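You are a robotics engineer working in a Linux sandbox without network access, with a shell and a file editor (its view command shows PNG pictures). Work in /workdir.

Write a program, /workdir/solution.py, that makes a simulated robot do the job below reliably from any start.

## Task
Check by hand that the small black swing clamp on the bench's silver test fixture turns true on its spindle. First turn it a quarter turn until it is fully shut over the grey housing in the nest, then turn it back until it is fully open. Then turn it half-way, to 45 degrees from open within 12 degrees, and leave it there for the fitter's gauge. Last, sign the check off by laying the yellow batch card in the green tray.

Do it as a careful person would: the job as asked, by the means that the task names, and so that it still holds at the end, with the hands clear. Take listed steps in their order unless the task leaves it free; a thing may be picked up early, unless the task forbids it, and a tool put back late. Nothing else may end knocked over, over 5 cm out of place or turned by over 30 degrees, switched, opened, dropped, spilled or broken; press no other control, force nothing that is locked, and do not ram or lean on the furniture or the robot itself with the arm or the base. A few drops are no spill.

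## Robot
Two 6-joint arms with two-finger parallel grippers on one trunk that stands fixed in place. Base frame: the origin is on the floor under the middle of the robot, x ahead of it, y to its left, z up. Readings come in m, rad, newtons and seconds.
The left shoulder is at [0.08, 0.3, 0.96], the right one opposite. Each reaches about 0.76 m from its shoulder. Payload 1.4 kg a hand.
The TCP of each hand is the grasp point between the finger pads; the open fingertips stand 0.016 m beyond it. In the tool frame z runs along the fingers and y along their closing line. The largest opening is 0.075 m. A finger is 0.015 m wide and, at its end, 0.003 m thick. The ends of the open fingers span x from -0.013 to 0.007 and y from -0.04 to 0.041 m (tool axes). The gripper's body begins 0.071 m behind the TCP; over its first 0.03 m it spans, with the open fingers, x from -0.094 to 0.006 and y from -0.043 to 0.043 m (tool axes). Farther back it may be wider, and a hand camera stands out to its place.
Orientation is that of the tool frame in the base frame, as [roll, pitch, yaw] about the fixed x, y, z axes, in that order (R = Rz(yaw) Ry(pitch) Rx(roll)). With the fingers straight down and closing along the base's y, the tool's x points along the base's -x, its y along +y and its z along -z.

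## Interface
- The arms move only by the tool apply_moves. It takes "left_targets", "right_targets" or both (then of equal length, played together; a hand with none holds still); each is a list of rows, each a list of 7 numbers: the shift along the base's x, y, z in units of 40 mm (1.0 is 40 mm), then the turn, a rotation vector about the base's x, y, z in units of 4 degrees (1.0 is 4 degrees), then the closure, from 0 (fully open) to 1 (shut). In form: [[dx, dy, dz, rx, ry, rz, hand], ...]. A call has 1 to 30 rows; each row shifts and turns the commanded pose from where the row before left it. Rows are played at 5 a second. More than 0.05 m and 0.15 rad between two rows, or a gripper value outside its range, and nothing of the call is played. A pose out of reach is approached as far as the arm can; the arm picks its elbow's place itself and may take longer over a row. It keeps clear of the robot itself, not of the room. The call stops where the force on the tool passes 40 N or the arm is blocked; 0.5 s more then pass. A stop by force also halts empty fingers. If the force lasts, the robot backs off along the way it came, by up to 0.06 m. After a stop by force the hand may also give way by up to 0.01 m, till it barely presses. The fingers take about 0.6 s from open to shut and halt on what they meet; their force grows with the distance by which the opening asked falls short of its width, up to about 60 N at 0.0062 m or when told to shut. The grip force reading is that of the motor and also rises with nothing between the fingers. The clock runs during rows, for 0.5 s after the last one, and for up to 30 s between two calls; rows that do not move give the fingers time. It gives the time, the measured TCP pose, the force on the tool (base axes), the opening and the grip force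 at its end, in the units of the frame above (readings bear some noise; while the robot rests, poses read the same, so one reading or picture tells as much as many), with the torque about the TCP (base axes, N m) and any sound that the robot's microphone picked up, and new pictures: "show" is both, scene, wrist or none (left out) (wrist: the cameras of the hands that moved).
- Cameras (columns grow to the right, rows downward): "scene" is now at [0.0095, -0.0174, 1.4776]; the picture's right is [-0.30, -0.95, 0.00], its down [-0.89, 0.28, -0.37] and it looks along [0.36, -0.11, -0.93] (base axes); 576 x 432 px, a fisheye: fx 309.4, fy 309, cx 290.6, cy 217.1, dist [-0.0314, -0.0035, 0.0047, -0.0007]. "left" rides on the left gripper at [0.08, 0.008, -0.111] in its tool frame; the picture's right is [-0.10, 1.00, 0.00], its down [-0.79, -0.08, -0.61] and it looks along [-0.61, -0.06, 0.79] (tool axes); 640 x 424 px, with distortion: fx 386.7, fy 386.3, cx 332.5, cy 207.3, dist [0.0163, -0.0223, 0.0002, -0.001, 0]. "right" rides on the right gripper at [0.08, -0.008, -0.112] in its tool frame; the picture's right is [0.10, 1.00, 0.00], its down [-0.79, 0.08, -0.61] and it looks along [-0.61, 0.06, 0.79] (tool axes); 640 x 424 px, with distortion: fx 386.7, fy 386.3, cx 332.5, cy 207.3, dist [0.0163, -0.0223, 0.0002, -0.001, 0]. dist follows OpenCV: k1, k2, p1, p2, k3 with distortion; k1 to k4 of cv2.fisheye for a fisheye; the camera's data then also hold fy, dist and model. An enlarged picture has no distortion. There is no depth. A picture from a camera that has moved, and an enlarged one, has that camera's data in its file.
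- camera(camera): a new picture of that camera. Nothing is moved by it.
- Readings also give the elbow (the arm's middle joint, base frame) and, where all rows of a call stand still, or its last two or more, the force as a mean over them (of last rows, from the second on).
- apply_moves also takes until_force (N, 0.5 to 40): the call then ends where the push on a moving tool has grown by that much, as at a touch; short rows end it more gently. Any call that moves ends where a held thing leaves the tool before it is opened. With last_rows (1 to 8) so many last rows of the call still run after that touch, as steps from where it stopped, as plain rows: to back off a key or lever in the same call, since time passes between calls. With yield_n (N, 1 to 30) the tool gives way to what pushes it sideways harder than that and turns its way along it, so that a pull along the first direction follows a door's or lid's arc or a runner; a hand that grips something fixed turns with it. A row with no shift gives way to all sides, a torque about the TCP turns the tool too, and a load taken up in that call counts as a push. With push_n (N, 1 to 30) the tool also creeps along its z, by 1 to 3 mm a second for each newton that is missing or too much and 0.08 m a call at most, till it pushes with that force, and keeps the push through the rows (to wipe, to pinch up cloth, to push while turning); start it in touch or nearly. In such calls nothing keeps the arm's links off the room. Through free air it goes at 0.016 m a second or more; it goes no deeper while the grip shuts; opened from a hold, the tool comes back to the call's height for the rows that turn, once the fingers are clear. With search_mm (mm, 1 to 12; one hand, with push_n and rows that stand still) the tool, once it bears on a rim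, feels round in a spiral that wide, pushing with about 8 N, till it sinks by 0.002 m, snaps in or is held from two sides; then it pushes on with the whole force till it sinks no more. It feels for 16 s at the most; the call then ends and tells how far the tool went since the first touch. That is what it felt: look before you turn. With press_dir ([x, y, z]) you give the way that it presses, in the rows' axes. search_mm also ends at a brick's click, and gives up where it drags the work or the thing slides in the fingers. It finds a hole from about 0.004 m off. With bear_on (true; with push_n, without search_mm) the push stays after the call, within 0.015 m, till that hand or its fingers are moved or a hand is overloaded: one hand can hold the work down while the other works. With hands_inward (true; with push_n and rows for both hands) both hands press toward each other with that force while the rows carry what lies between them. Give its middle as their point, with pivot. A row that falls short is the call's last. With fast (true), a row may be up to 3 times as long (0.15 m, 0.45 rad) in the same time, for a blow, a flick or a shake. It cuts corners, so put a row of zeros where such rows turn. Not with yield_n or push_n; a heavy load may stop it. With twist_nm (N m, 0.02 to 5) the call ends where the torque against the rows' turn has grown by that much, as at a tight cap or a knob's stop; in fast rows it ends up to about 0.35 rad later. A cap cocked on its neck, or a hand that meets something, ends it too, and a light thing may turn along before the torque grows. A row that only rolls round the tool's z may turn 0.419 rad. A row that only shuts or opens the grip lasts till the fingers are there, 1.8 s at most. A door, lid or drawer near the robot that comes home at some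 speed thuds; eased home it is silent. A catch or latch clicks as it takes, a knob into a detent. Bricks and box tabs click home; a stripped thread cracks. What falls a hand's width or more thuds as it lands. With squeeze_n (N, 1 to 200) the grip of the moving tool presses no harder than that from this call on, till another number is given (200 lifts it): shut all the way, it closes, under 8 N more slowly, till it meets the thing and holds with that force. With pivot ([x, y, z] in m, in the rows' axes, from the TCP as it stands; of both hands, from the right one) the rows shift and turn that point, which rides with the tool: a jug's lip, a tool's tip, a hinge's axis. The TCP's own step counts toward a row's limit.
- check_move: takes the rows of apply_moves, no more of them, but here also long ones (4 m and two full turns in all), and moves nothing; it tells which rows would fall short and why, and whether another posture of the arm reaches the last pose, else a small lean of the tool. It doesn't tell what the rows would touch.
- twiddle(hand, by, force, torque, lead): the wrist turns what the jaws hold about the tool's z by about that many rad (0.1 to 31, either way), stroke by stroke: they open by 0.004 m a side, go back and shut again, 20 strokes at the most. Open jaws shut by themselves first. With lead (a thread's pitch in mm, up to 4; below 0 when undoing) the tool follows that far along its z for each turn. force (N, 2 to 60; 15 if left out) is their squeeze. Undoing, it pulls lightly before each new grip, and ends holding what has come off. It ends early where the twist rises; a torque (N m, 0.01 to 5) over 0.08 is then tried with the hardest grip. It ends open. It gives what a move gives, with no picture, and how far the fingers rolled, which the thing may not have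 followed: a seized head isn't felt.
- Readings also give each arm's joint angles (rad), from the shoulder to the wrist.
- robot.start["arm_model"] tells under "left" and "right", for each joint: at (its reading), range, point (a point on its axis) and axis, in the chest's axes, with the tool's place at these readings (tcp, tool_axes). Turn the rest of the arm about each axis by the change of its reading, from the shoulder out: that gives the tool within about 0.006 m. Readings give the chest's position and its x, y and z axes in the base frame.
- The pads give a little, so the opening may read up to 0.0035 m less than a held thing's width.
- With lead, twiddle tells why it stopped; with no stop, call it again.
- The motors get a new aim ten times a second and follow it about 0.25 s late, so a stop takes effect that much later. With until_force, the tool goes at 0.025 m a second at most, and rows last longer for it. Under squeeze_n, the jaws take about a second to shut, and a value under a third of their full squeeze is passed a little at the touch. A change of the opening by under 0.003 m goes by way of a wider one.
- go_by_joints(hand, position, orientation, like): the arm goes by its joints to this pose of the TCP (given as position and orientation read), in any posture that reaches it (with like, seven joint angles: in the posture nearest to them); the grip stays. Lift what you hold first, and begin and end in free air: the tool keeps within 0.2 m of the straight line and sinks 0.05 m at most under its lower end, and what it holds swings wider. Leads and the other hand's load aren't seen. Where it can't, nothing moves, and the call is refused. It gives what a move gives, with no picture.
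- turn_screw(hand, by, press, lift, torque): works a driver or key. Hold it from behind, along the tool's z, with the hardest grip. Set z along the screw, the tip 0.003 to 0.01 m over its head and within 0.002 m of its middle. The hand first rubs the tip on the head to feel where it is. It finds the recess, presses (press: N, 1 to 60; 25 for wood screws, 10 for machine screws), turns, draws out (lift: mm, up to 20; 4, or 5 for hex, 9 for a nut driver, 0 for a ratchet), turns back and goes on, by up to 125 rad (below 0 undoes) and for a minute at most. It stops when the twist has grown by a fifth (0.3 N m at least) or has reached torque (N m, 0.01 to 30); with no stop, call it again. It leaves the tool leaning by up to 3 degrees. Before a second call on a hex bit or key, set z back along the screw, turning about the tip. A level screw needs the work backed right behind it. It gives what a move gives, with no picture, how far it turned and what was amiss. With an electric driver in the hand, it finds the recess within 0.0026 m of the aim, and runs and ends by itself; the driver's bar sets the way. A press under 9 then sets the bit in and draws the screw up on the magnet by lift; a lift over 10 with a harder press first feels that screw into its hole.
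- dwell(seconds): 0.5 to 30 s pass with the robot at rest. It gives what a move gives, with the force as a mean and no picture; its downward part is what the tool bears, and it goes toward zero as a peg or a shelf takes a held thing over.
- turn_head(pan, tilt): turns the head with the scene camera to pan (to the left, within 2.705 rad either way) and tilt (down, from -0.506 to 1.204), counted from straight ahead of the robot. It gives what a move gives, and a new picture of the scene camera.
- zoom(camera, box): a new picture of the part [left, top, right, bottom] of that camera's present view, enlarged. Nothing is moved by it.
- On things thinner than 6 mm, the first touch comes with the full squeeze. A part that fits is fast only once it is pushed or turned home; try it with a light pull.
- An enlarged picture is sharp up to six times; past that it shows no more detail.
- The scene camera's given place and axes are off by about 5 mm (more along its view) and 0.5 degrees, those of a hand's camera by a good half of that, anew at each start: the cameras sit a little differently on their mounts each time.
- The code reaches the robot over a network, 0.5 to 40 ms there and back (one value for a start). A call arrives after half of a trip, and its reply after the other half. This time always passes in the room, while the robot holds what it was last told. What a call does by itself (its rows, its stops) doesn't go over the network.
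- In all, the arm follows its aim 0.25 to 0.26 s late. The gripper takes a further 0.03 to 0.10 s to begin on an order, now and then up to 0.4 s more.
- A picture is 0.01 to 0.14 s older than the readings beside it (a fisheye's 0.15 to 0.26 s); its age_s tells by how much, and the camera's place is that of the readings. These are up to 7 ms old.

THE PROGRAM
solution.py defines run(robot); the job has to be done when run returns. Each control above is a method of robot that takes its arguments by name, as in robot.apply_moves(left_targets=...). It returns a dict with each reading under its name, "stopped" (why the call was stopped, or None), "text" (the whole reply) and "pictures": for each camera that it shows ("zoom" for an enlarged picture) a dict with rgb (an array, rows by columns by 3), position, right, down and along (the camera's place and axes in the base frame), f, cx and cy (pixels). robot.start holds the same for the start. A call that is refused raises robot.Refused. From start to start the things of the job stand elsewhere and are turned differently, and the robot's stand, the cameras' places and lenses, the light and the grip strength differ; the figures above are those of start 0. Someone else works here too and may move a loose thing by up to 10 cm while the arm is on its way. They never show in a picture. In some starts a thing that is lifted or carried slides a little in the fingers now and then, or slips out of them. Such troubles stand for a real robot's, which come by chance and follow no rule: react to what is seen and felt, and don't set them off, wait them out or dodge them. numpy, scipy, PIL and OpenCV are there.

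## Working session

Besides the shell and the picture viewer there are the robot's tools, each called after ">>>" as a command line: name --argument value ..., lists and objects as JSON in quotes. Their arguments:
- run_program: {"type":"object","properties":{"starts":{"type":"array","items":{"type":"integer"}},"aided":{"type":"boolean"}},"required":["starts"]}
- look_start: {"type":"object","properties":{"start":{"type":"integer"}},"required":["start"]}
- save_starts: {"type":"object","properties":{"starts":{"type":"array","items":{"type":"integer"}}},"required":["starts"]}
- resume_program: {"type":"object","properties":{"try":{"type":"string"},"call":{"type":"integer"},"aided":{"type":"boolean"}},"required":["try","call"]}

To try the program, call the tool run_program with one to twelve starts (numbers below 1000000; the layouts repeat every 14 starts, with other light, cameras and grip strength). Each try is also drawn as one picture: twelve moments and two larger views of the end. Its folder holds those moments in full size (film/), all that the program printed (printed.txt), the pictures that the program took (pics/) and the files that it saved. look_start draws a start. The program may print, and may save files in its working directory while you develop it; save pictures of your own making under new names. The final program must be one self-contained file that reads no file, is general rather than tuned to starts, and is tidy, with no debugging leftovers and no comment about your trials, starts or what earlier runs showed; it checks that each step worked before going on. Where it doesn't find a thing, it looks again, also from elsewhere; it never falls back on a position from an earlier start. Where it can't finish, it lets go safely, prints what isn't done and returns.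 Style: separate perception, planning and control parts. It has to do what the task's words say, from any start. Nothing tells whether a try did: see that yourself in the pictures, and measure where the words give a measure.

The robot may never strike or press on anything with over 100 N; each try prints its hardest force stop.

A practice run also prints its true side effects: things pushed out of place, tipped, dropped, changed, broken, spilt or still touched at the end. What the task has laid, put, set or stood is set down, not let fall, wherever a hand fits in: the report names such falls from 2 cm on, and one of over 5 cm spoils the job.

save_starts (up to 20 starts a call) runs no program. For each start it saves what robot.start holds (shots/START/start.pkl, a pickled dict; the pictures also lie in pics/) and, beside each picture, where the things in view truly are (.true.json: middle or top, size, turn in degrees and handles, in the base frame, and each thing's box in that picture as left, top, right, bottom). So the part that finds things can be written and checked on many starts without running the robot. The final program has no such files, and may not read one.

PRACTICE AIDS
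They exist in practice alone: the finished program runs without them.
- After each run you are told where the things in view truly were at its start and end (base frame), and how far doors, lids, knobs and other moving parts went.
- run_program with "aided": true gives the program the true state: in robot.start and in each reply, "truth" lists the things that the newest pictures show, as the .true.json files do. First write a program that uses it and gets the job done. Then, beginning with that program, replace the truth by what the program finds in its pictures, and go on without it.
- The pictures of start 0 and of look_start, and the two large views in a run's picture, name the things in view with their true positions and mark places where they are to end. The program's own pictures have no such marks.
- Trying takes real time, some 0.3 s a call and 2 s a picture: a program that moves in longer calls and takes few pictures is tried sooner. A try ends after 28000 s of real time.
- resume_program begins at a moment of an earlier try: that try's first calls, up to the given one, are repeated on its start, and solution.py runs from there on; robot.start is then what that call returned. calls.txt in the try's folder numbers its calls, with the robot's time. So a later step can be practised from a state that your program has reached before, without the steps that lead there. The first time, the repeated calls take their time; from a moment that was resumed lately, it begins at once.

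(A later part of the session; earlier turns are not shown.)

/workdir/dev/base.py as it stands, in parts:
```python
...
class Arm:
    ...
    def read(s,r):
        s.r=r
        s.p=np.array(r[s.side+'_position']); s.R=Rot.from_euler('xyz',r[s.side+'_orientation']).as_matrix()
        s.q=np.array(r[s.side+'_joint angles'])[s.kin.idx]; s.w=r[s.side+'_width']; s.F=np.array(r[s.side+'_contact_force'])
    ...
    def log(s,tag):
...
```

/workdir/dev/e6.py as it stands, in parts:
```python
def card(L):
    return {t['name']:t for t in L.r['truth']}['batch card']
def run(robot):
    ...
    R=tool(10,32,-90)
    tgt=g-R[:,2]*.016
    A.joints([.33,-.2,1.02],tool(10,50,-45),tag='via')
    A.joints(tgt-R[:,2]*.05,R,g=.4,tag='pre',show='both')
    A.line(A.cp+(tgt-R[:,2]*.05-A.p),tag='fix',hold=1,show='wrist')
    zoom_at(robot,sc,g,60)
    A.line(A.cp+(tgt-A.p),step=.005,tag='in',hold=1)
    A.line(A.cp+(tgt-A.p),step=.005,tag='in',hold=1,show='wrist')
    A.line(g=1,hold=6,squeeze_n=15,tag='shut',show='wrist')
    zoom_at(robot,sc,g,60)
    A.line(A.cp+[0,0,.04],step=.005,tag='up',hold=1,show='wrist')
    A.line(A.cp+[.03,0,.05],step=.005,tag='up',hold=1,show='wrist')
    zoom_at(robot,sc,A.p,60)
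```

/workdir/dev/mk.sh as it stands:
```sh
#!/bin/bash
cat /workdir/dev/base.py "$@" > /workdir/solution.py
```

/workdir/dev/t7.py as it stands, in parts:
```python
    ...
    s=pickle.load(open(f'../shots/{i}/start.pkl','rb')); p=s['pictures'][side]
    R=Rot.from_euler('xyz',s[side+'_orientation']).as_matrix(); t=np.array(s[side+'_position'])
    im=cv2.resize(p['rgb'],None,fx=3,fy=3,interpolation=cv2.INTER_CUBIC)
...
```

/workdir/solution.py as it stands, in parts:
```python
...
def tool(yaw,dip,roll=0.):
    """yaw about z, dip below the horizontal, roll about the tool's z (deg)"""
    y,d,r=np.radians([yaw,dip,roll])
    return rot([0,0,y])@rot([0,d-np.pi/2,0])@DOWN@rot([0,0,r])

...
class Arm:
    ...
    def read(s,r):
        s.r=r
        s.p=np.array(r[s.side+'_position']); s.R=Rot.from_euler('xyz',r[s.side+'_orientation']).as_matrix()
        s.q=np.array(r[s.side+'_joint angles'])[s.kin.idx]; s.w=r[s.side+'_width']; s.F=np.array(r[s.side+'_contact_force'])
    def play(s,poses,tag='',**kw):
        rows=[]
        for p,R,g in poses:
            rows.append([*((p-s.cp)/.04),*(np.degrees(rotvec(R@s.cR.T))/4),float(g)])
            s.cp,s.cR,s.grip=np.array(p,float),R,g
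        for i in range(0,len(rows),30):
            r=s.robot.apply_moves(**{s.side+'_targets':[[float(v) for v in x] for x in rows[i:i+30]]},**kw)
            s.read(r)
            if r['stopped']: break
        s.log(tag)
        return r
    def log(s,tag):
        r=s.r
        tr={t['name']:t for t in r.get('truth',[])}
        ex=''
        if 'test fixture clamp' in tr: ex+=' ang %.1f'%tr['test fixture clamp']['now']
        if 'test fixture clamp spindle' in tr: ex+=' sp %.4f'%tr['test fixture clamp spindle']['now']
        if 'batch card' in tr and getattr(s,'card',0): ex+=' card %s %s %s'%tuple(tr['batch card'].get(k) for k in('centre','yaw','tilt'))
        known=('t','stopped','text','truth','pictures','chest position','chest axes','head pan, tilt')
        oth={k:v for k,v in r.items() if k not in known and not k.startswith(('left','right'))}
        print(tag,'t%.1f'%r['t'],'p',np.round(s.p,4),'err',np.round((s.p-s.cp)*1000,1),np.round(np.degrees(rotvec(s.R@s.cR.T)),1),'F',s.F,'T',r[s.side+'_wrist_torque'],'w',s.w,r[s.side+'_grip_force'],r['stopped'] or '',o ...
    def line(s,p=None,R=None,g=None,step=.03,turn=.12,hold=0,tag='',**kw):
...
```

```bash
cd /workdir/dev; cat > p1_head.py <<'EOF'
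"""Check the swing clamp on the test fixture by hand, then sign off with the batch card.

The clamp lies at the end of the arm's reach, so the hand comes in level and
turns it in strokes, holding its tab by the ends or by the faces. The card is
wider than the jaws and lies flat, so it is slid over the bench's edge, pinched
there and let down into the tray.

Lengths are in metres and angles in degrees, in the base frame unless noted.
"""
from collections import namedtuple

import cv2
import numpy as np
from scipy.optimize import least_squares
from scipy.spatial.transform import Rotation


class Unfinished(Exception):
    """A step could not be done."""


# =============================================================================
# Geometry and the shapes of the things
# =============================================================================

UP = np.array([0.0, 0.0, 1.0])


def rotation(vector):
    return cv2.Rodrigues(np.asarray(vector, float))[0]


def turn_between(start, end):
    """Rotation vector (rad) that takes one set of axes to another."""
    return Rotation.from_matrix(end @ start.T).as_rotvec()


def spin(angle):
    return rotation(UP * np.radians(angle))


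def bearing(vector):
    return np.degrees(np.arctan2(vector[1], vector[0]))


def wrap(angle, period=360.0):
    return (angle + period / 2) % period - period / 2


def tool_axes(yaw, dip, roll=0.0):
    """Fingers pointing toward yaw and down by dip; unrolled, they close level."""
    return spin(yaw) @ rotation([0, np.radians(90 + dip), 0]) @ spin(roll)


class Pose(namedtuple("Pose", "p R")):
    """A frame: its origin, and its axes as columns."""

    def place(self, points):
        return np.asarray(points) @ self.R.T + self.p

    def local(self, points):
        return (np.asarray(points) - self.p) @ self.R

    def shifted(self, by):
        return Pose(self.p + by, self.R)

    def backed(self, by):
        return self.shifted(-by * self.R[:, 2])

    def swung(self, centre, angle):
        return Pose(centre + spin(angle) @ (self.p - centre), spin(angle) @ self.R)

    @property
    def heading(self):
        return bearing(self.R[:, 0])

    @property
    def tilt(self):
        return np.degrees(np.arccos(min(1.0, abs(self.R[2, 2]))))


def rectangle(size, z=0.0):
    return np.array([(i * size[0] / 2, j * size[1] / 2, z)
                     for i, j in ((1, 1), (-1, 1), (-1, -1), (1, -1))])


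def drum(x, radius, low, high):
    return np.array([(x + radius * np.cos(a), radius * np.sin(a), z)
                     for a in np.arange(24) * np.pi / 12 for z in (low, high)])


def bevelled(low, high, bevel):
    corners = np.array([(i, j, k) for i in (0, 1) for j in (0, 1) for k in (0, 1)])
    return np.vstack([np.where(corners, high - inset, low + inset)
                      for inset in bevel * (1 - np.eye(3))])


JAW_SPAN = 0.075            # largest opening
TIP = 0.016                 # fingertips beyond the TCP
CARD_SIZE = (0.127, 0.076)
TRAY_SIZE = (0.26, 0.19)
TRAY_HEIGHT, TRAY_FLOOR, TRAY_WALL = 0.045, 0.005, 0.008
CLAMP_ABOVE_BENCH = 0.165   # top of the clamp's post
CLAMP_LIFT = 0.010          # of the open clamp's arm above the post
CLAMP_STROKE = 0.008        # by which it sinks as it shuts
TAB_MIDDLE, TAB_LENGTH, TAB_THICKNESS = 0.008, 0.040, 0.008
OPEN, HALF_WAY, SHUT = 0.0, 45.0, 90.0

# A model is a list of convex parts, each a colour and its vertices.
CARD = [("yellow", rectangle(CARD_SIZE))]
TRAY = [("green", np.vstack([rectangle(TRAY_SIZE, TRAY_HEIGHT),
                             rectangle(np.subtract(TRAY_SIZE, 0.012))]))]


def clamp_lift(angle):
    return CLAMP_LIFT - CLAMP_STROKE * np.clip(angle / SHUT, 0, 1)


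def clamp_model(angle):
    """The clamp at this angle from open: origin on top of its post, x along its arm."""
    z = clamp_lift(angle)
    tab = bevelled(np.array([TAB_MIDDLE - TAB_LENGTH / 2, -TAB_THICKNESS / 2, z + 0.008]),
                   np.array([TAB_MIDDLE + TAB_LENGTH / 2, TAB_THICKNESS / 2, z + 0.0315]), 0.0015)
    arm = np.array([(x, side * half, z + h)
                    for x, half in ((-0.012, 0.010), (0.028, 0.010), (0.054, 0.007))
                    for side in (-1, 1) for h in (0, 0.009)])
    return [("black", tab), ("silver", arm),
            ("black", drum(0, 0.0055, 0, z)), ("silver", drum(0, 0.009, -0.024, 0)),
            ("yellow", drum(0.044, 0.0045, z - 0.0035, z)),
            ("yellow", drum(0.044, 0.004, z + 0.009, z + 0.012))]


def finger_model(opening):
    """The ends of both fingers, in the tool frame."""
    end = ((0.004, 0, TIP), (0.004, 0.002, TIP), (-0.009, 0, TIP),
           (0.006, 0, -0.008), (0.006, 0.007, -0.008), (-0.025, 0, -0.008))
    return [("black", np.array([(x, side * (opening / 2 + y), z) for x, y, z in end]))
            for side in (-1, 1)]


EOF
cat > p2_see.py <<'EOF'
# =============================================================================
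# Perception
# =============================================================================

GREY, YELLOW, GREEN = range(3)
# The layer in which a part's outline shows, and the sign of the step outward.
CONTRAST = {"black": (GREY, 1), "silver": (GREY, 0), "yellow": (YELLOW, -1), "green": (GREEN, -1)}

Outline = namedtuple("Outline", "points pixels normals layers signs")
Match = namedtuple("Match", "pose quality")


def project(picture, points):
    offsets = np.atleast_2d(points) - picture["position"]
    x, y, z = (offsets @ picture[axis] for axis in ("right", "down", "along"))
    if picture.get("model") == "fisheye":
        radius = np.hypot(x, y) + 1e-9
        angle = np.arctan2(radius, z)
        gain = angle * np.polyval([*picture["dist"][::-1], 1], angle ** 2) / radius
        a, b = x * gain, y * gain
    else:
        k1, k2, p1, p2, k3 = picture.get("dist", np.zeros(5))
        x, y = x / z, y / z
        r2 = x * x + y * y
        gain = np.polyval([k3, k2, k1, 1], np.minimum(r2, 2.0))
        a = x * gain + 2 * p1 * x * y + p2 * (r2 + 2 * x * x)
        b = y * gain + 2 * p2 * x * y + p1 * (r2 + 2 * y * y)
    return np.c_[picture["cx"] + picture["f"] * a,
                 picture["cy"] + picture.get("fy", picture["f"]) * b]


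def rays(picture, pixels):
    lens = np.array([[picture["f"], 0, picture["cx"]],
                     [0, picture.get("fy", picture["f"]), picture["cy"]], [0, 0, 1]])
    lib = cv2.fisheye if picture.get("model") == "fisheye" else cv2
    flat = lib.undistortPoints(np.array(pixels, float).reshape(-1, 1, 2), lens,
                               np.array(picture.get("dist", np.zeros(5)), float))[:, 0]
    return flat[:, :1] * picture["right"] + flat[:, 1:] * picture["down"] + picture["along"]


def level(height):
    return Pose(UP * height, np.eye(3))


def on_plane(picture, pixels, plane):
    """Where the pixels' rays meet the x-y plane of a frame, in that frame."""
    eye, directions = plane.local(picture["position"]), rays(picture, pixels) @ plane.R
    return eye - directions * eye[2] / directions[:, 2:]


def colour_layers(picture, blur):
    red, green, blue = cv2.split(cv2.GaussianBlur(picture["rgb"].astype(np.float32), (0, 0), blur))
    return (red + green + blue) / 3, (red + green) / 2 - blue, green - (red + blue) / 2


def sample(image, pixels):
    pixels = pixels.astype(np.float32)
    return cv2.remap(image, pixels[..., 0], pixels[..., 1], cv2.INTER_LINEAR,
                     borderMode=cv2.BORDER_REPLICATE)


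def in_picture(picture, pixels, margin=3):
    rows, columns = picture["rgb"].shape[:2]
    return ((pixels > margin) & (pixels < np.array([columns, rows]) - 1 - margin)).all(-1)


def outside_by(polygon, points):
    """How far points lie outside a convex, counter-clockwise polygon (inside: below 0)."""
    sides = np.roll(polygon, -1, 0) - polygon
    normals = np.c_[sides[:, 1], -sides[:, 0]] / (np.linalg.norm(sides, axis=1)[:, None] + 1e-12)
    return ((points[..., None, :] - polygon) * normals).sum(-1).max(-1)


def outline(picture, model, pose, spacing):
    """Points along the visible outlines of a model whose parts are stacked along its z."""
    eye = pose.local(picture["position"])[2]
    hulls = []
    for colour, vertices in model:
        pixels = project(picture, pose.place(vertices))
        order = cv2.convexHull(pixels.astype(np.float32), returnPoints=False)[:, 0]
        heights = vertices[:, 2]
        depth = abs(np.clip(eye, heights.min(), heights.max()) - eye) + 1e-3 * abs(heights.mean() - eye)
        hulls.append((colour, vertices[order], pixels[order], depth))
    pieces = []
    for colour, corners, polygon, depth in hulls:
        sides = np.roll(polygon, -1, 0) - polygon
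        lengths = np.linalg.norm(sides, axis=1)
        ends = np.r_[0, np.cumsum(lengths)]
        steps = np.arange(spacing / 2, ends[-1], max(spacing, ends[-1] / 250))
        side = np.searchsorted(ends, steps) - 1
        share = ((steps - ends[side]) / lengths[side])[:, None]
        points = corners[side] * (1 - share) + np.roll(corners, -1, 0)[side] * share
        pixels = project(picture, pose.place(points))
        normals = np.c_[sides[side, 1], -sides[side, 0]] / lengths[side, None]
        layer, sign = CONTRAST[colour]
        signs = np.full(len(steps), sign)
        seen = in_picture(picture, pixels)
        for other_colour, _, other, other_depth in hulls:
            if other_depth < depth:
                seen &= outside_by(other, pixels) > 1
            elif colour == "silver" and other_colour == "black":
                signs[outside_by(other, pixels + 2 * normals) < 0] = -1
        pieces.append([a[seen] for a in (points, pixels, normals, np.full(len(steps), layer), signs)])
    return Outline(*map(np.concatenate, zip(*pieces)))


def search(picture, model, guesses, span, blur=2.0, count=1):
    """Slide the guessed poses over the picture by up to span pixels; the best places first."""
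    layers = colour_layers(picture, blur)
    scale = 0.3 * blur / (cv2.GaussianBlur(layers[GREY], (0, 0), blur) + 15)
    slopes = [[np.pad(cv2.Sobel(layer, cv2.CV_32F, 1 - k, k) * scale, span) for k in (0, 1)]
              for layer in layers]
    best, which = np.full((span + 1, span + 1), -1.0), np.zeros((span + 1, span + 1), int)
    for index, guess in enumerate(guesses):
        edge = outline(picture, model, guess, 4.0)
        clear = edge.signs != 0
        score = np.zeros(best.shape, np.float32)
        for (u, v), normal, layer, sign in zip(np.rint(edge.pixels[clear]).astype(int),
                                               *(a[clear] for a in edge[2:])):
            window = np.s_[v:v + 2 * span + 1:2, u:u + 2 * span + 1:2]
            along_u, along_v = slopes[layer]
            nu, nv = map(float, sign * normal)
            score += np.clip(nu * along_u[window] + nv * along_v[window], -0.4, 0.4)
        score /= max(clear.sum(), 20)
        which[score > best] = index
        best = np.maximum(best, score)
    found = []
    for _ in range(count):
        row, column = np.unravel_index(best.argmax(), best.shape)
        guess = guesses[which[row, column]]
        ray = rays(picture, project(picture, guess.p) + [2 * column - span, 2 * row - span])[0]
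        depth = (guess.p - picture["position"]) @ picture["along"]
        found.append(Pose(picture["position"] + ray * depth, guess.R))
        best[max(row - 10, 0):row + 11, max(column - 10, 0):column + 11] = -1
    return found


def nearest_edges(layers, edge, reach):
    """For each outline point, the best edge within reach pixels across it, and its strength."""
    steps = np.arange(-reach - 1, reach + 1.01, 0.5)
    across = edge.pixels[:, None] + steps[:, None] * edge.normals[:, None]
    profiles = np.array([sample(layer, across) for layer in layers])
    rows = np.arange(len(across))
    profile = profiles[edge.layers, rows] / (profiles[GREY].mean(1)[:, None] + 15)
    slope, steps = profile[:, 4:] - profile[:, :-4], steps[2:-2]
    slope = np.where(edge.signs[:, None] == 0, abs(slope), slope * edge.signs[:, None])
    peak = np.clip((slope * np.exp(-0.5 * (steps / reach) ** 2)).argmax(1), 1, len(steps) - 2)
    before, at, after = (slope[rows, peak + k] for k in (-1, 0, 1))
    between = np.clip(0.5 * (before - after) / np.minimum(before - 2 * at + after, -1e-6), -1, 1)
    return edge.pixels + (steps[peak] + 0.5 * between)[:, None] * edge.normals, at


def fit(picture, model, guess, tilt, heading=30.0, place=(0.1, 0.1, 0.1), reaches=(8, 6, 4, 3, 2, 2)):
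    """Fit a model's outlines to the picture's edges.

    tilt, heading and place say how far the guess may be off. The quality is the
    share of the outline that ends up on a clear edge.
    """
    layers = colour_layers(picture, 0.8)
    spread = np.r_[place, np.radians([tilt, tilt, heading])]

    def pose_at(change):
        change = change * spread
        return Pose(guess.p + change[:3], rotation([*change[3:5], 0]) @ rotation(UP * change[5]) @ guess.R)

    def misses(change):
        return ((project(picture, pose_at(change).place(edge.points)) - hits) * edge.normals).sum(1)

    change = np.zeros(6)
    for reach in reaches:
        edge = outline(picture, model, pose_at(change), 3.0)
        if np.count_nonzero(edge.signs) < 12:
            return Match(guess, 0.0)
        hits, strength = nearest_edges(layers, edge, reach)
        weights = np.clip(strength / 0.2, 0, 1) * np.where(edge.signs == 0, 0.5, 1)
        soft = reach / 4

        def residuals(change):
            miss = misses(change)
            return np.r_[weights * np.sign(miss) * soft * np.sqrt(np.log1p((miss / soft) ** 2)), change]

        change = least_squares(residuals, change, x_scale="jac", max_nfev=12).x
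    good = (abs(misses(change)) < 1.5) & (strength > 0.08)
    return Match(pose_at(change), good[edge.signs != 0].mean())


def variants(picture, pose, turns=(0,), distances=(1,)):
    """The pose turned a little, and nearer and farther along the line of sight."""
    eye = picture["position"]
    return [Pose(eye + (pose.p - eye) * distance, spin(turn) @ pose.R)
            for turn in turns for distance in distances]


def blobs(picture, colour):
    """Convex outlines of the patches of a colour, the largest first, and how full they are."""
    hue, saturation, value = cv2.split(cv2.cvtColor(cv2.blur(picture["rgb"], (3, 3)), cv2.COLOR_RGB2HSV))
    low, high = {"yellow": (21, 36), "green": (50, 85)}[colour]
    mask = ((hue >= low) & (hue <= high) & (saturation > 70) & (value > 35)).astype(np.uint8)
    contours = cv2.findContours(cv2.morphologyEx(mask, cv2.MORPH_CLOSE, np.ones((5, 5))),
                                cv2.RETR_EXTERNAL, cv2.CHAIN_APPROX_NONE)[0]
    return [c[:, 0] for c in sorted(contours, key=cv2.contourArea, reverse=True) if cv2.contourArea(c) > 100]


def rectangles(picture, colour, plane, size, slack):
    """Patches of a colour that have about this size if they lie in the plane; the likeliest first."""
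    found = []
    for blob in blobs(picture, colour):
        flat = on_plane(picture, blob, plane)[:, :2].astype(np.float32)
        middle, sides, angle = cv2.minAreaRect(flat)
        misfit = abs(np.sort(sides)[::-1] / size - 1).max()
        pose = Pose(plane.place([*middle, 0]), plane.R @ spin(angle + 90 * (sides[0] < sides[1])))
        ahead = (pose.p - picture["position"]) @ picture["along"]
        if misfit < slack and 0 < ahead and np.hypot(*pose.p[:2]) < 0.95:
            found.append((misfit + 1 - cv2.contourArea(flat) / np.prod(sides), pose))
    return [pose for _, pose in sorted(found, key=lambda item: item[0])]


def bench_edge(picture, card):
    """The bench's front edge near the card, as a frame whose x points onto the bench."""
    grey, yellow, green = colour_layers(picture, 1.0)
    plain = np.where(np.maximum(yellow, 3 * green) < 0.5 * grey, np.log(grey + 10), np.nan)
    inward, along = np.arange(0.06, -0.40, -0.001), np.arange(-0.16, 0.16, 0.004)
    grid = np.stack([*np.meshgrid(inward, along), np.zeros((len(along), len(inward)))], -1)
    best = (0.0, None)
    for angle in np.arange(-12, 12.1, 0.75):
        frame = Pose(card.p, spin(angle))
        pixels = project(picture, frame.place(grid.reshape(-1, 3))).reshape(*grid.shape[:2], 2)
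        strips = np.where(in_picture(picture, pixels), sample(plain, pixels), np.nan)
        drop = strips[:, :-6] - strips[:, 6:]
        counted = np.isfinite(drop).sum(0)
        step = np.nansum(np.clip(drop, -0.3, 0.3), 0) / np.maximum(counted, 40)
        steep = np.flatnonzero((drop > 0.08).sum(0) > 0.7 * np.maximum(counted, 30))
        if len(steep):
            near = steep[steep < steep[0] + 10]
            if step[near].max() > best[0]:
                distance = np.average(inward[near + 3], weights=step[near] ** 2)
                best = (step[near].max(), Pose(frame.place([distance, 0, 0]), frame.R))
    return best[1]


EOF
cat > dv.py <<'EOF'
import pickle,json,glob,sys
from PIL import Image
for f in ('p1_head','p2_see'): exec(open('/workdir/dev/'+f+'.py').read())
def load(path):
    path=path.replace('.png','')
    p=json.load(open(path+'.json')); p={k:(np.array(v) if isinstance(v,list) else v) for k,v in p.items()}
    p['rgb']=np.array(Image.open(path+'.png').convert('RGB')); return p
def start(i): return pickle.load(open(f'/workdir/shots/{i}/start.pkl','rb'))
def truth(i): return {t['name']:t for c in('left','right','scene') for t in json.load(open(f'/workdir/shots/{i}/pics/000_{c}.true.json'))['things']}
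def draw(pic,model,pose,k=2,size=None,flip=False):
    im=cv2.resize((255*(pic['rgb']/255.)**.75).astype(np.uint8),None,fx=k,fy=k,interpolation=cv2.INTER_CUBIC)
    o=outline(pic,model,pose,3.)
    for q,s in zip(o.pixels,o.signs): cv2.circle(im,tuple(int(round((v+.5)*k-.5)) for v in q),1,[(0,255,255),(255,0,0),(255,0,255)][s],-1)
    if size:
        w,h=size;c=o.pixels.mean(0)*k if len(o.pixels) else (0,0)
        im=cv2.copyMakeBorder(im,h,h,w,w,cv2.BORDER_CONSTANT); u,v=int(c[0])+w,int(c[1])+h
        im=im[v-h//2:v+h//2,u-w//2:u+w//2]
    return im[::-1,::-1] if flip else im
def grid(ims,cols,name='a'):
    ims=list(ims)
    while len(ims)%cols: ims.append(ims[0]*0)
    Image.fromarray(np.vstack([np.hstack(ims[i:i+cols]) for i in range(0,len(ims),cols)])).save(f'/workdir/pics/{name}.png')
def tcp(s,side): return Pose(np.array(s[side+'_position']),Rotation.from_euler('xyz',s[side+'_orientation']).as_matrix())
EOF
cat > t8.py <<'EOF'
from dv import *
print(np.round(tool_axes(0,90),2).tolist(),np.round(tool_axes(0,0,-90),2).tolist())
ims=[];D=[]
for i in range(20):
    s=start(i);t=truth(i);p=s['pictures']['scene']
    c=rectangles(p,'yellow',level(.9),CARD_SIZE,.3); tr=rectangles(p,'green',level(.9),TRAY_SIZE,.3)
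    o=f'{i} n{len(c)},{len(tr)}'
    if c:
        m=fit(p,CARD,c[0],.5,reaches=(4,3,2,2)); o+=' card %.2f %s %.0f'%(m.quality,np.round((m.pose.p-t['batch card']['centre'])*1e3),wrap(m.pose.heading-t['batch card']['yaw'],180))
        e=bench_edge(p,m.pose); o+=' edge %s'%(None if e is None else (round(t['batch card']['centre'][0]-e.local(m.pose.p)[0],4),round(e.heading,1)),)
    if tr:
        m=fit(p,TRAY,tr[0].shifted(-.02*UP),.5); o+=' tray %.2f %s %.0f'%(m.quality,np.round((m.pose.p+[0,0,.022]-t['green pass tray']['centre'])*1e3),wrap(m.pose.heading-t['green pass tray']['yaw'],180))
    for side in('left','right'):
        p=s['pictures'][side];T=tcp(s,side);M=finger_model(.075)
        m=fit(p,M,search(p,M,[T],16)[0],.1,.1,(.004,)*3,(4,3,2,2)); d=T.local(m.pose.p)*1e3; D.append(d)
        o+=' | %.2f %s'%(m.quality,np.round(d,1))
        if i<3: ims.append(draw(p,M,m.pose,2,(600,200)))
    print(o)
print(np.mean(D,0),np.std(D,0))
grid(ims,2)
EOF
time python3 t8.py
```

```text
[[-1.0, 0.0, 0.0], [0.0, 1.0, 0.0], [-0.0, 0.0, -1.0]] [[0.0, 0.0, 1.0], [-1.0, 0.0, 0.0], [-0.0, -1.0, 0.0]]
0 n1,1 card 1.00 [-3. -2. 18.] 0 edge (np.float64(0.3205), np.float64(-0.8)) tray 0.83 [-4.  1. 18.] 0 | 0.57 [ 2.4  1.8 -3.7] | 0.53 [3.7 2.9 1.4]
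1 n1,1 card 0.94 [ 0. 13.  6.] 1 edge (np.float64(0.1588), np.float64(1.5)) tray 0.99 [ 1. 17.  4.] 1 | 0.59 [ 3.1  1.8 -3.9] | 0.59 [1.1 1.1 0.2]
2 n1,1 card 1.00 [-6. -2.  1.] 0 edge (np.float64(0.3206), np.float64(0.0)) tray 0.98 [-8.  3.  5.] 1 | 0.58 [-1.8 -1.5  0.2] | 0.48 [ 1.9 -4.3 -0.4]
3 n1,1 card 1.00 [  4. -10.  -0.] -0 edge (np.float64(0.3201), np.float64(0.0)) tray 0.79 [ 1. -8.  2.] 0 | 0.61 [-0.2 -1.2  4. ] | 0.57 [ 1.3 -0.1  0.5]
4 n1,1 card 1.00 [ -1. -11.   3.] -0 edge (np.float64(0.3208), np.float64(-0.8)) tray 1.00 [-7. -6.  9.] -0 | 0.59 [-2.7  2.2 -2.8] | 0.60 [ 0.4 -5.6 -2.3]
5 n1,1 card 1.00 [ 9.  3. -0.] -0 edge (np.float64(0.3208), np.float64(-0.8)) tray 0.82 [11.  5. -3.] 1 | 0.33 [0.3 1.8 4.1] | 0.56 [ 2.8 -2.4  1.8]
6 n1,1 card 1.00 [12. -0.  9.] -0 edge (np.float64(0.3211), np.float64(-0.8)) tray 0.85 [10.  2.  9.] -0 | 0.58 [1.1 2.4 1.6] | 0.58 [-0.2 -2.   0.8]
7 n1,1 card 1.00 [-9. -6. 20.] -1 edge (np.float64(0.3231), np.float64(-0.8)) tray 0.62 [ 2. -1. 17.] -0 | 0.61 [ 0.4 -2.4  0.1] | 0.29 [3.9 2.6 2.9]
8 n1,1 card 1.00 [-3.  1. -4.] -1 edge (np.float64(0.3214), np.float64(-0.8)) tray 0.98 [-7.  3. -4.] 0 | 0.58 [ 1.8 -5.8 -1.7] | 0.56 [ 2.2  0.8 -2.2]
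9 n1,1 card 1.00 [-5.  6.  3.] 0 edge (np.float64(0.3227), np.float64(-1.5)) tray 0.96 [-7.  9.  1.] -0 | 0.62 [ 5.4 -5.7 -2.4] | 0.56 [-0.5  2.   3.1]
10 n1,1 card 1.00 [2. 7. 1.] 0 edge (np.float64(0.3206), np.float64(0.0)) tray 0.99 [2. 9. 2.] -0 | 0.60 [ 0.4 -1.1  0.2] | 0.55 [ 6.1  0.1 -3.9]
11 n1,1 card 1.00 [-2. -2.  9.] -0 edge (np.float64(0.3206), np.float64(0.0)) tray 0.99 [-2. -1.  8.] -0 | 0.62 [ 3.8 -2.8 -2.7] | 0.55 [1.  2.3 3.8]
12 n1,1 card 1.00 [7. 4. 1.] 1 edge (np.float64(0.321), np.float64(0.0)) tray 0.83 [2. 8. 7.] 0 | 0.58 [ 4.4 -1.8  2.7] | 0.50 [-2.5 -2.9  0.9]
13 n1,1 card 0.79 [-6. -1.  3.] -0 edge (np.float64(0.1596), np.float64(0.8)) tray 0.83 [-8.  1. -0.] -0 | 0.58 [ 2.7 -0.5 -2.9] | 0.55 [ 4.4  0.7 -2.2]
14 n1,1 card 1.00 [-3.  2.  3.] -0 edge (np.float64(0.3206), np.float64(-0.8)) tray 0.83 [-5.  4.  4.] 0 | 0.58 [ 2.6  2.5 -0.6] | 0.50 [ 3.9  0.6 -2.2]
15 n1,1 card 0.94 [-4. 16.  7.] 0 edge (np.float64(0.1574), np.float64(1.5)) tray 0.97 [-5. 18.  6.] 0 | 0.60 [-1.9 -0.8  0.3] | 0.57 [-2.1  2.2  1.4]
16 n1,1 card 1.00 [ 13.  -6. -13.] 1 edge (np.float64(0.3184), np.float64(0.0)) tray 1.00 [ 5. -2. -1.] 0 | 0.61 [-2.4 -0.7  0.7] | 0.19 [ 2.6 -5.7 -0.3]
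17 n1,1 card 1.00 [-0.  9. 11.] -0 edge (np.float64(0.3197), np.float64(-0.8)) tray 0.80 [-1. 11. 10.] 0 | 0.60 [-0.2  3.3 -0.6] | 0.58 [ 0.3 -0.5 -3.9]
18 n1,1 card 1.00 [-8.  2. -4.] -0 edge (np.float64(0.3219), np.float64(0.0)) tray 0.99 [-13.   5.   1.] -0 | 0.59 [ 2.3 -2.  -3.5] | 0.57 [ 0.5 -3.6 -2.4]
19 n1,1 card 1.00 [-2.  3.  7.] -0 edge (np.float64(0.3206), np.float64(-0.8)) tray 0.83 [-3.  4.  5.] 0 | 0.59 [ 4.4 -0.6 -3.3] | 0.27 [ 1.2  5.4 -0.9]
[ 1.44836549 -0.43261204 -0.45516961] [2.22849097 2.72782712 2.34033988]
real	0m13.569s
user	0m11.202s
sys	0m0.435s
```

View /workdir/pics/a.png

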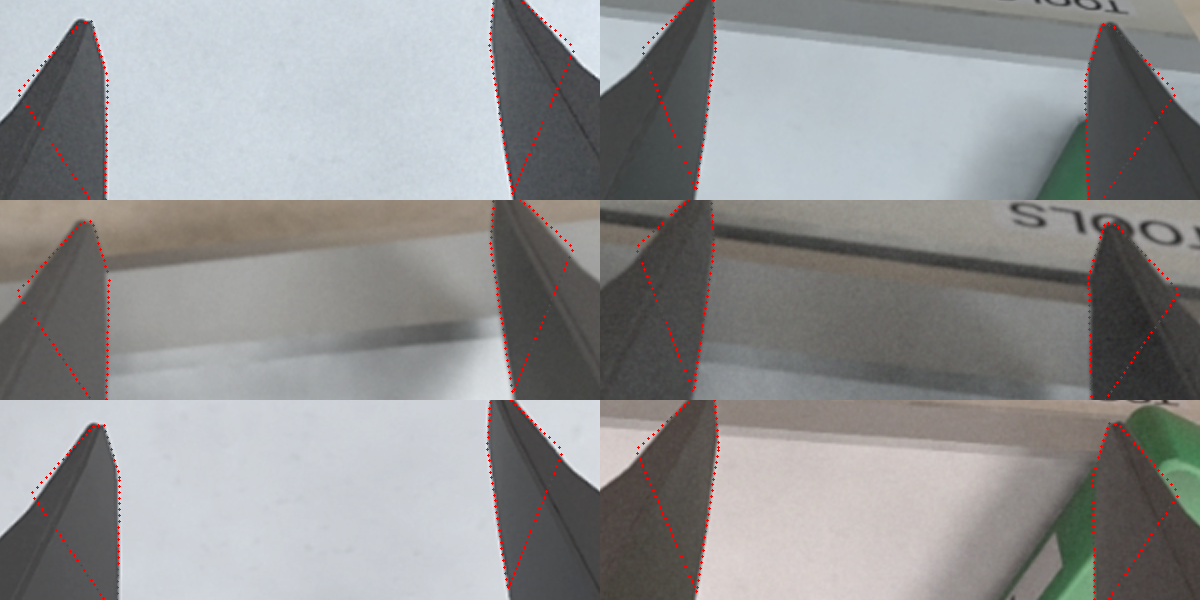

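```bash
cd /workdir/dev; python3 - <<'EOF'
s=open('p1_head.py').read()
s=s.replace("""    end = ((0.004, 0, TIP), (0.004, 0.002, TIP), (-0.009, 0, TIP),
           (0.006, 0, -0.008), (0.006, 0.007, -0.008), (-0.025, 0, -0.008))""","""    end = ((0.005, 0, TIP), (0.005, 0.002, TIP), (-0.008, 0, TIP),
           (0.007, 0, -0.008), (0.007, 0.006, -0.008), (-0.024, 0, -0.008))""")
open('p1_head.py','w').write(s)
s=open('p2_see.py').read()
s=s[:s.index('def bench_edge')]+'''def bench_edge(picture, card):
    """The bench's front edge near the card, as a frame whose x points onto the bench."""
    grey, yellow, green = colour_layers(picture, 1.0)
    shades = np.dstack([np.log(grey + 10), yellow / (grey + 10), green / (grey + 10)])
    around = card.place(drum(0, 0.085, 0, 0))
    around = project(picture, around[around[:, 0] > card.p[0]])
    bench = np.median(sample(shades, around[None])[0], axis=0)
    inward, along = np.arange(0.06, -0.40, -0.001), np.arange(-0.16, 0.16, 0.004)
    grid = np.stack([*np.meshgrid(inward, along), np.zeros((len(along), len(inward)))], -1)
    best = (0.0, None)
    for angle in np.arange(-12, 12.1, 0.75):
        frame = Pose(card.p, spin(angle))
        pixels = project(picture, frame.place(grid.reshape(-1, 3))).reshape(*grid.shape[:2], 2)
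        strips = sample(shades, pixels) - bench
        on_bench = (abs(strips) < (0.25, 0.09, 0.06)).all(-1) & in_picture(picture, pixels)
        plain = (abs(strips) < (0.9, 0.3, 0.1)).all(-1) & in_picture(picture, pixels)
        counted = on_bench[:, :-7] & plain[:, 7:]
        drop = np.where(counted, strips[:, :-7, 0] - strips[:, 7:, 0], 0)
        steep = np.flatnonzero((drop > 0.08).sum(0) > 0.7 * np.maximum(counted.sum(0), 25))
        if len(steep):
            near = steep[steep < steep[0] + 10]
            step = drop[:, near].sum(0)
            if step.sum() > best[0]:
                distance = np.average(inward[near] - 0.0035, weights=step ** 2)
                best = (step.sum(), Pose(frame.place([distance, 0, 0]), frame.R))
    return best[1]


'''
open('p2_see.py','w').write(s)
EOF
cat > p3_eyes.py <<'EOF'
Survey = namedtuple("Survey", "card tray edge")


class Eyes:
    """What the head camera finds."""

    BENCH_VIEWS = ((0.0, 0.85), (0.45, 0.85), (-0.45, 0.85), (0.0, 0.55), (0.0, 1.15))
    CLAMP_VIEWS = ((0.25, 0.6), (0.65, 0.6), (-0.15, 0.6), (-0.55, 0.6), (0.25, 0.35))

    def __init__(self, robot):
        self.robot = robot
        self.view = self.picture = self.bench = None

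    def look(self, view=None):
        """A new picture, from another head position if one is given."""
        if view in (None, self.view):
            reply = self.robot.camera(camera="scene")
        else:
            self.robot.turn_head(pan=view[0], tilt=view[1])
            self.robot.dwell(seconds=0.5)
            self.view, reply = view, self.robot.camera(camera="scene")
        self.picture = reply["pictures"]["scene"]
        return self.picture

    def zoom(self, point, half):
        rows, columns = self.picture["rgb"].shape[:2]
        u, v = np.clip(project(self.picture, point)[0], half, [columns - half, rows - half])
        box = [int(side) for side in (u - half, v - half, u + half, v + half)]
        return self.robot.zoom(camera="scene", box=box)["pictures"]["zoom"]

    def survey(self):
        """Card, tray and bench edge, each None if not seen; the best of several views."""
        surveys = []
        for view in self.BENCH_VIEWS:
            self.look(view)
            surveys.append(self.survey_view())
            card, tray, edge = surveys[-1]
            if card and tray and (edge or lies_in(card, tray)):
                return surveys[-1]
        self.look(self.BENCH_VIEWS[0])
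        return max(surveys, key=lambda survey: sum(map(bool, survey)))

    def survey_view(self):
        # Until the things' sizes have told the bench's height, the chest's stands in for it.
        plane = level(self.robot.start["chest position"][2] if self.bench is None else self.bench)
        card = edge = None
        for guess in rectangles(self.picture, "yellow", plane, CARD_SIZE, 0.4)[:3]:
            rough = fit(self.picture, CARD, guess, tilt=2, reaches=(8, 5, 3, 2)).pose
            close = self.zoom(rough.p - [0.06, 0, 0], 105)
            match = fit(close, CARD, rough, tilt=6)
            if match.quality > 0.55:
                card = match.pose
                if card.tilt < 5:
                    card = fit(close, CARD, Pose(card.p, spin(card.heading)), tilt=0.3, reaches=(3, 2)).pose
                    edge = bench_edge(close, card)
                    if self.bench is None:
                        self.bench = card.p[2]
                break
        return Survey(card, self.tray() if self.bench is not None else None, edge)

    def tray(self, last=None):
        """The tray in the newest picture, which may show only a part of it."""
        guesses = [pose.shifted(-UP * TRAY_HEIGHT / 2) for pose in
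                   rectangles(self.picture, "green", level(self.bench + TRAY_HEIGHT / 2), TRAY_SIZE, 0.35)]
        if last:
            guesses += search(self.picture, TRAY, variants(self.picture, last, range(-30, 31, 6)), 60)
        matches = [fit(self.picture, TRAY, guess, tilt=0.3, place=(0.1, 0.1, 0.0005)) for guess in guesses]
        best = max(matches, key=lambda match: match.quality, default=Match(None, 0))
        return best.pose if best.quality > 0.45 else None

    def card_near(self, card):
        """The card on the bench near where it last lay, though partly hidden; or None."""
        close = self.zoom(card.p, 70)
        guess = search(close, CARD, variants(close, card, (-8, -4, 0, 4, 8)), 120)[0]
        guess = Pose(on_plane(close, project(close, guess.p), level(card.p[2]))[0] + UP * card.p[2], guess.R)
        match = fit(close, CARD, guess, tilt=0.05, place=(0.1, 0.1, 0.0001))
        return match.pose if match.quality > 0.35 else None

    def held_card(self, hand):
        """The card's pose if it sticks out from between these fingertips, else None."""
        tips = hand.backed(-TIP).p
        jaw_plane = Pose(tips, hand.R[:, [2, 0, 1]] * np.sign(hand.R[2, 1]) ** np.array([0, 1, 1]))
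        close = self.zoom(hand.backed(-0.06).p, 80)
        for guess in rectangles(close, "yellow", jaw_plane, CARD_SIZE, 0.3):
            match = fit(close, CARD, guess, tilt=5, place=(0.1, 0.1, 0.1))
            grip = match.pose.local(tips)
            if match.quality > 0.5 and abs(grip[2]) < 0.03 and outside_by(CARD[0][1][:, :2], grip[:2]) < 0.02:
                return match.pose
        return None

    def find_clamp(self):
        """The open clamp: its post's top, and the heading of its arm."""
        model, plane = clamp_model(OPEN), level(self.bench + CLAMP_ABOVE_BENCH)
        for view in self.CLAMP_VIEWS:
            self.look(view)
            middle = spin(np.degrees(view[0])) @ [0.72, 0, 0] + plane.p
            wide = self.zoom(middle, 100)
            guesses = variants(wide, Pose(middle, spin(-90)), (-20, -10, 0, 10, 20))
            for spot in search(wide, model, guesses, 280, blur=1.5, count=3):
                spot = Pose(on_plane(wide, project(wide, spot.p), plane)[0] + plane.p, spot.R)
                close = self.zoom(spot.p, 48)
                guess = search(close, model, variants(close, spot, range(-20, 21, 5), (0.96, 1, 1.04)), 30)[0]
                match = fit(close, model, guess, tilt=0.3, place=(0.015, 0.015, 0.008))
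                if match.quality > 0.65:
                    return match.pose
        return None

    def clamp_angle(self, open_clamp):
        """How far the clamp is turned from the pose in which it was found open, or None."""
        close = self.zoom(open_clamp.p, 48)
        matches = []
        for angle in (0, 15, 30, 45, 60, 75, 90):
            model = clamp_model(angle)
            guess = search(close, model, variants(close, open_clamp, (angle - 5, angle, angle + 5)), 6)[0]
            matches.append(fit(close, model, guess, tilt=0.1, place=(0.001,) * 3, reaches=(5, 3, 2)))
        best = max(matches, key=lambda match: match.quality)
        model = clamp_model(wrap(best.pose.heading - open_clamp.heading))
        best = fit(close, model, best.pose, tilt=0.1, place=(0.001,) * 3, reaches=(3, 2, 2))
        return wrap(best.pose.heading - open_clamp.heading) if best.quality > 0.5 else None


class HandCamera:
    """Finds things in the frame of the arm's own readings, whose errors then cancel."""

    def __init__(self, robot, arm):
        self.robot, self.arm = robot, arm
        self.offsets = []

    def take(self):
        """A picture, with the camera's place corrected by where it sees the fingertips."""
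        picture = dict(self.robot.camera(camera=self.arm.side)["pictures"][self.arm.side])
        hand = self.arm.pose
        if self.arm.width > 0.03:
            model = finger_model(self.arm.width)
            match = fit(picture, model, search(picture, model, [hand], 18)[0],
                        tilt=0.1, heading=0.1, place=(0.004,) * 3, reaches=(4, 3, 2, 2))
            if match.quality > 0.5:
                self.offsets.append(hand.local(match.pose.p))
        if self.offsets:
            picture["position"] = picture["position"] - hand.R @ np.median(self.offsets, axis=0)
        return picture

    def find(self, model, expected, span, least):
        """The thing's pose if it is seen within span pixels of where it is expected, else None."""
        picture = self.take()
        guesses = variants(picture, expected, (-8, 0, 8), (0.9, 0.95, 1, 1.05, 1.1))
        matches = [fit(picture, model, guess, tilt=4, reaches=(10, 8, 6, 4, 3, 2, 2))
                   for guess in search(picture, model, guesses, span, blur=2.5, count=2)]
        best = max(matches, key=lambda match: match.quality)
        return best.pose if best.quality > least else None


def tray_margin(points, tray):
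    """How far points lie within the tray's walls, seen from above."""
    return -outside_by(rectangle(TRAY_SIZE)[:, :2], tray.local(points)[..., :2]) - TRAY_WALL


def lies_in(card, tray):
    return tray_margin(card.place(CARD[0][1]), tray).min() > -0.008 and card.p[2] < tray.p[2] + 0.03


EOF
cat > p4_plan.py <<'EOF'
# =============================================================================
# Planning
# =============================================================================


class Kinematics:
    NEUTRAL = np.array([0.0, 0.7, 1.3, 0.3, 1.57, 0.0])
    ELBOW, LEAST_BEND, MARGIN = 2, 0.5, 0.06

    def __init__(self, start, side):
        model, chest = start["arm_model"][side], np.array(start["chest position"])
        self.joints = [i for i, axis in enumerate(model["axis"]) if any(axis)]
        self.at, self.range, points, axes = (np.array(model[key])[self.joints]
                                             for key in ("at", "range", "point", "axis"))
        self.points, self.axes = points + chest, axes / np.linalg.norm(axes, axis=1)[:, None]
        self.tool = Pose(chest + model["tcp"], Rotation.from_matrix(np.transpose(model["tool_axes"])).as_matrix())
        self.shoulder = self.points[0]

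    def forward(self, angles):
        """The tool's pose, and each joint's point and axis."""
        link, points, axes = Pose(np.zeros(3), np.eye(3)), [], []
        for point, axis, turn in zip(self.points, self.axes, angles - self.at):
            points.append(link.place(point))
            axes.append(link.R @ axis)
            turned = rotation(axis * turn)
            link = Pose(link.place(point - turned @ point), link.R @ turned)
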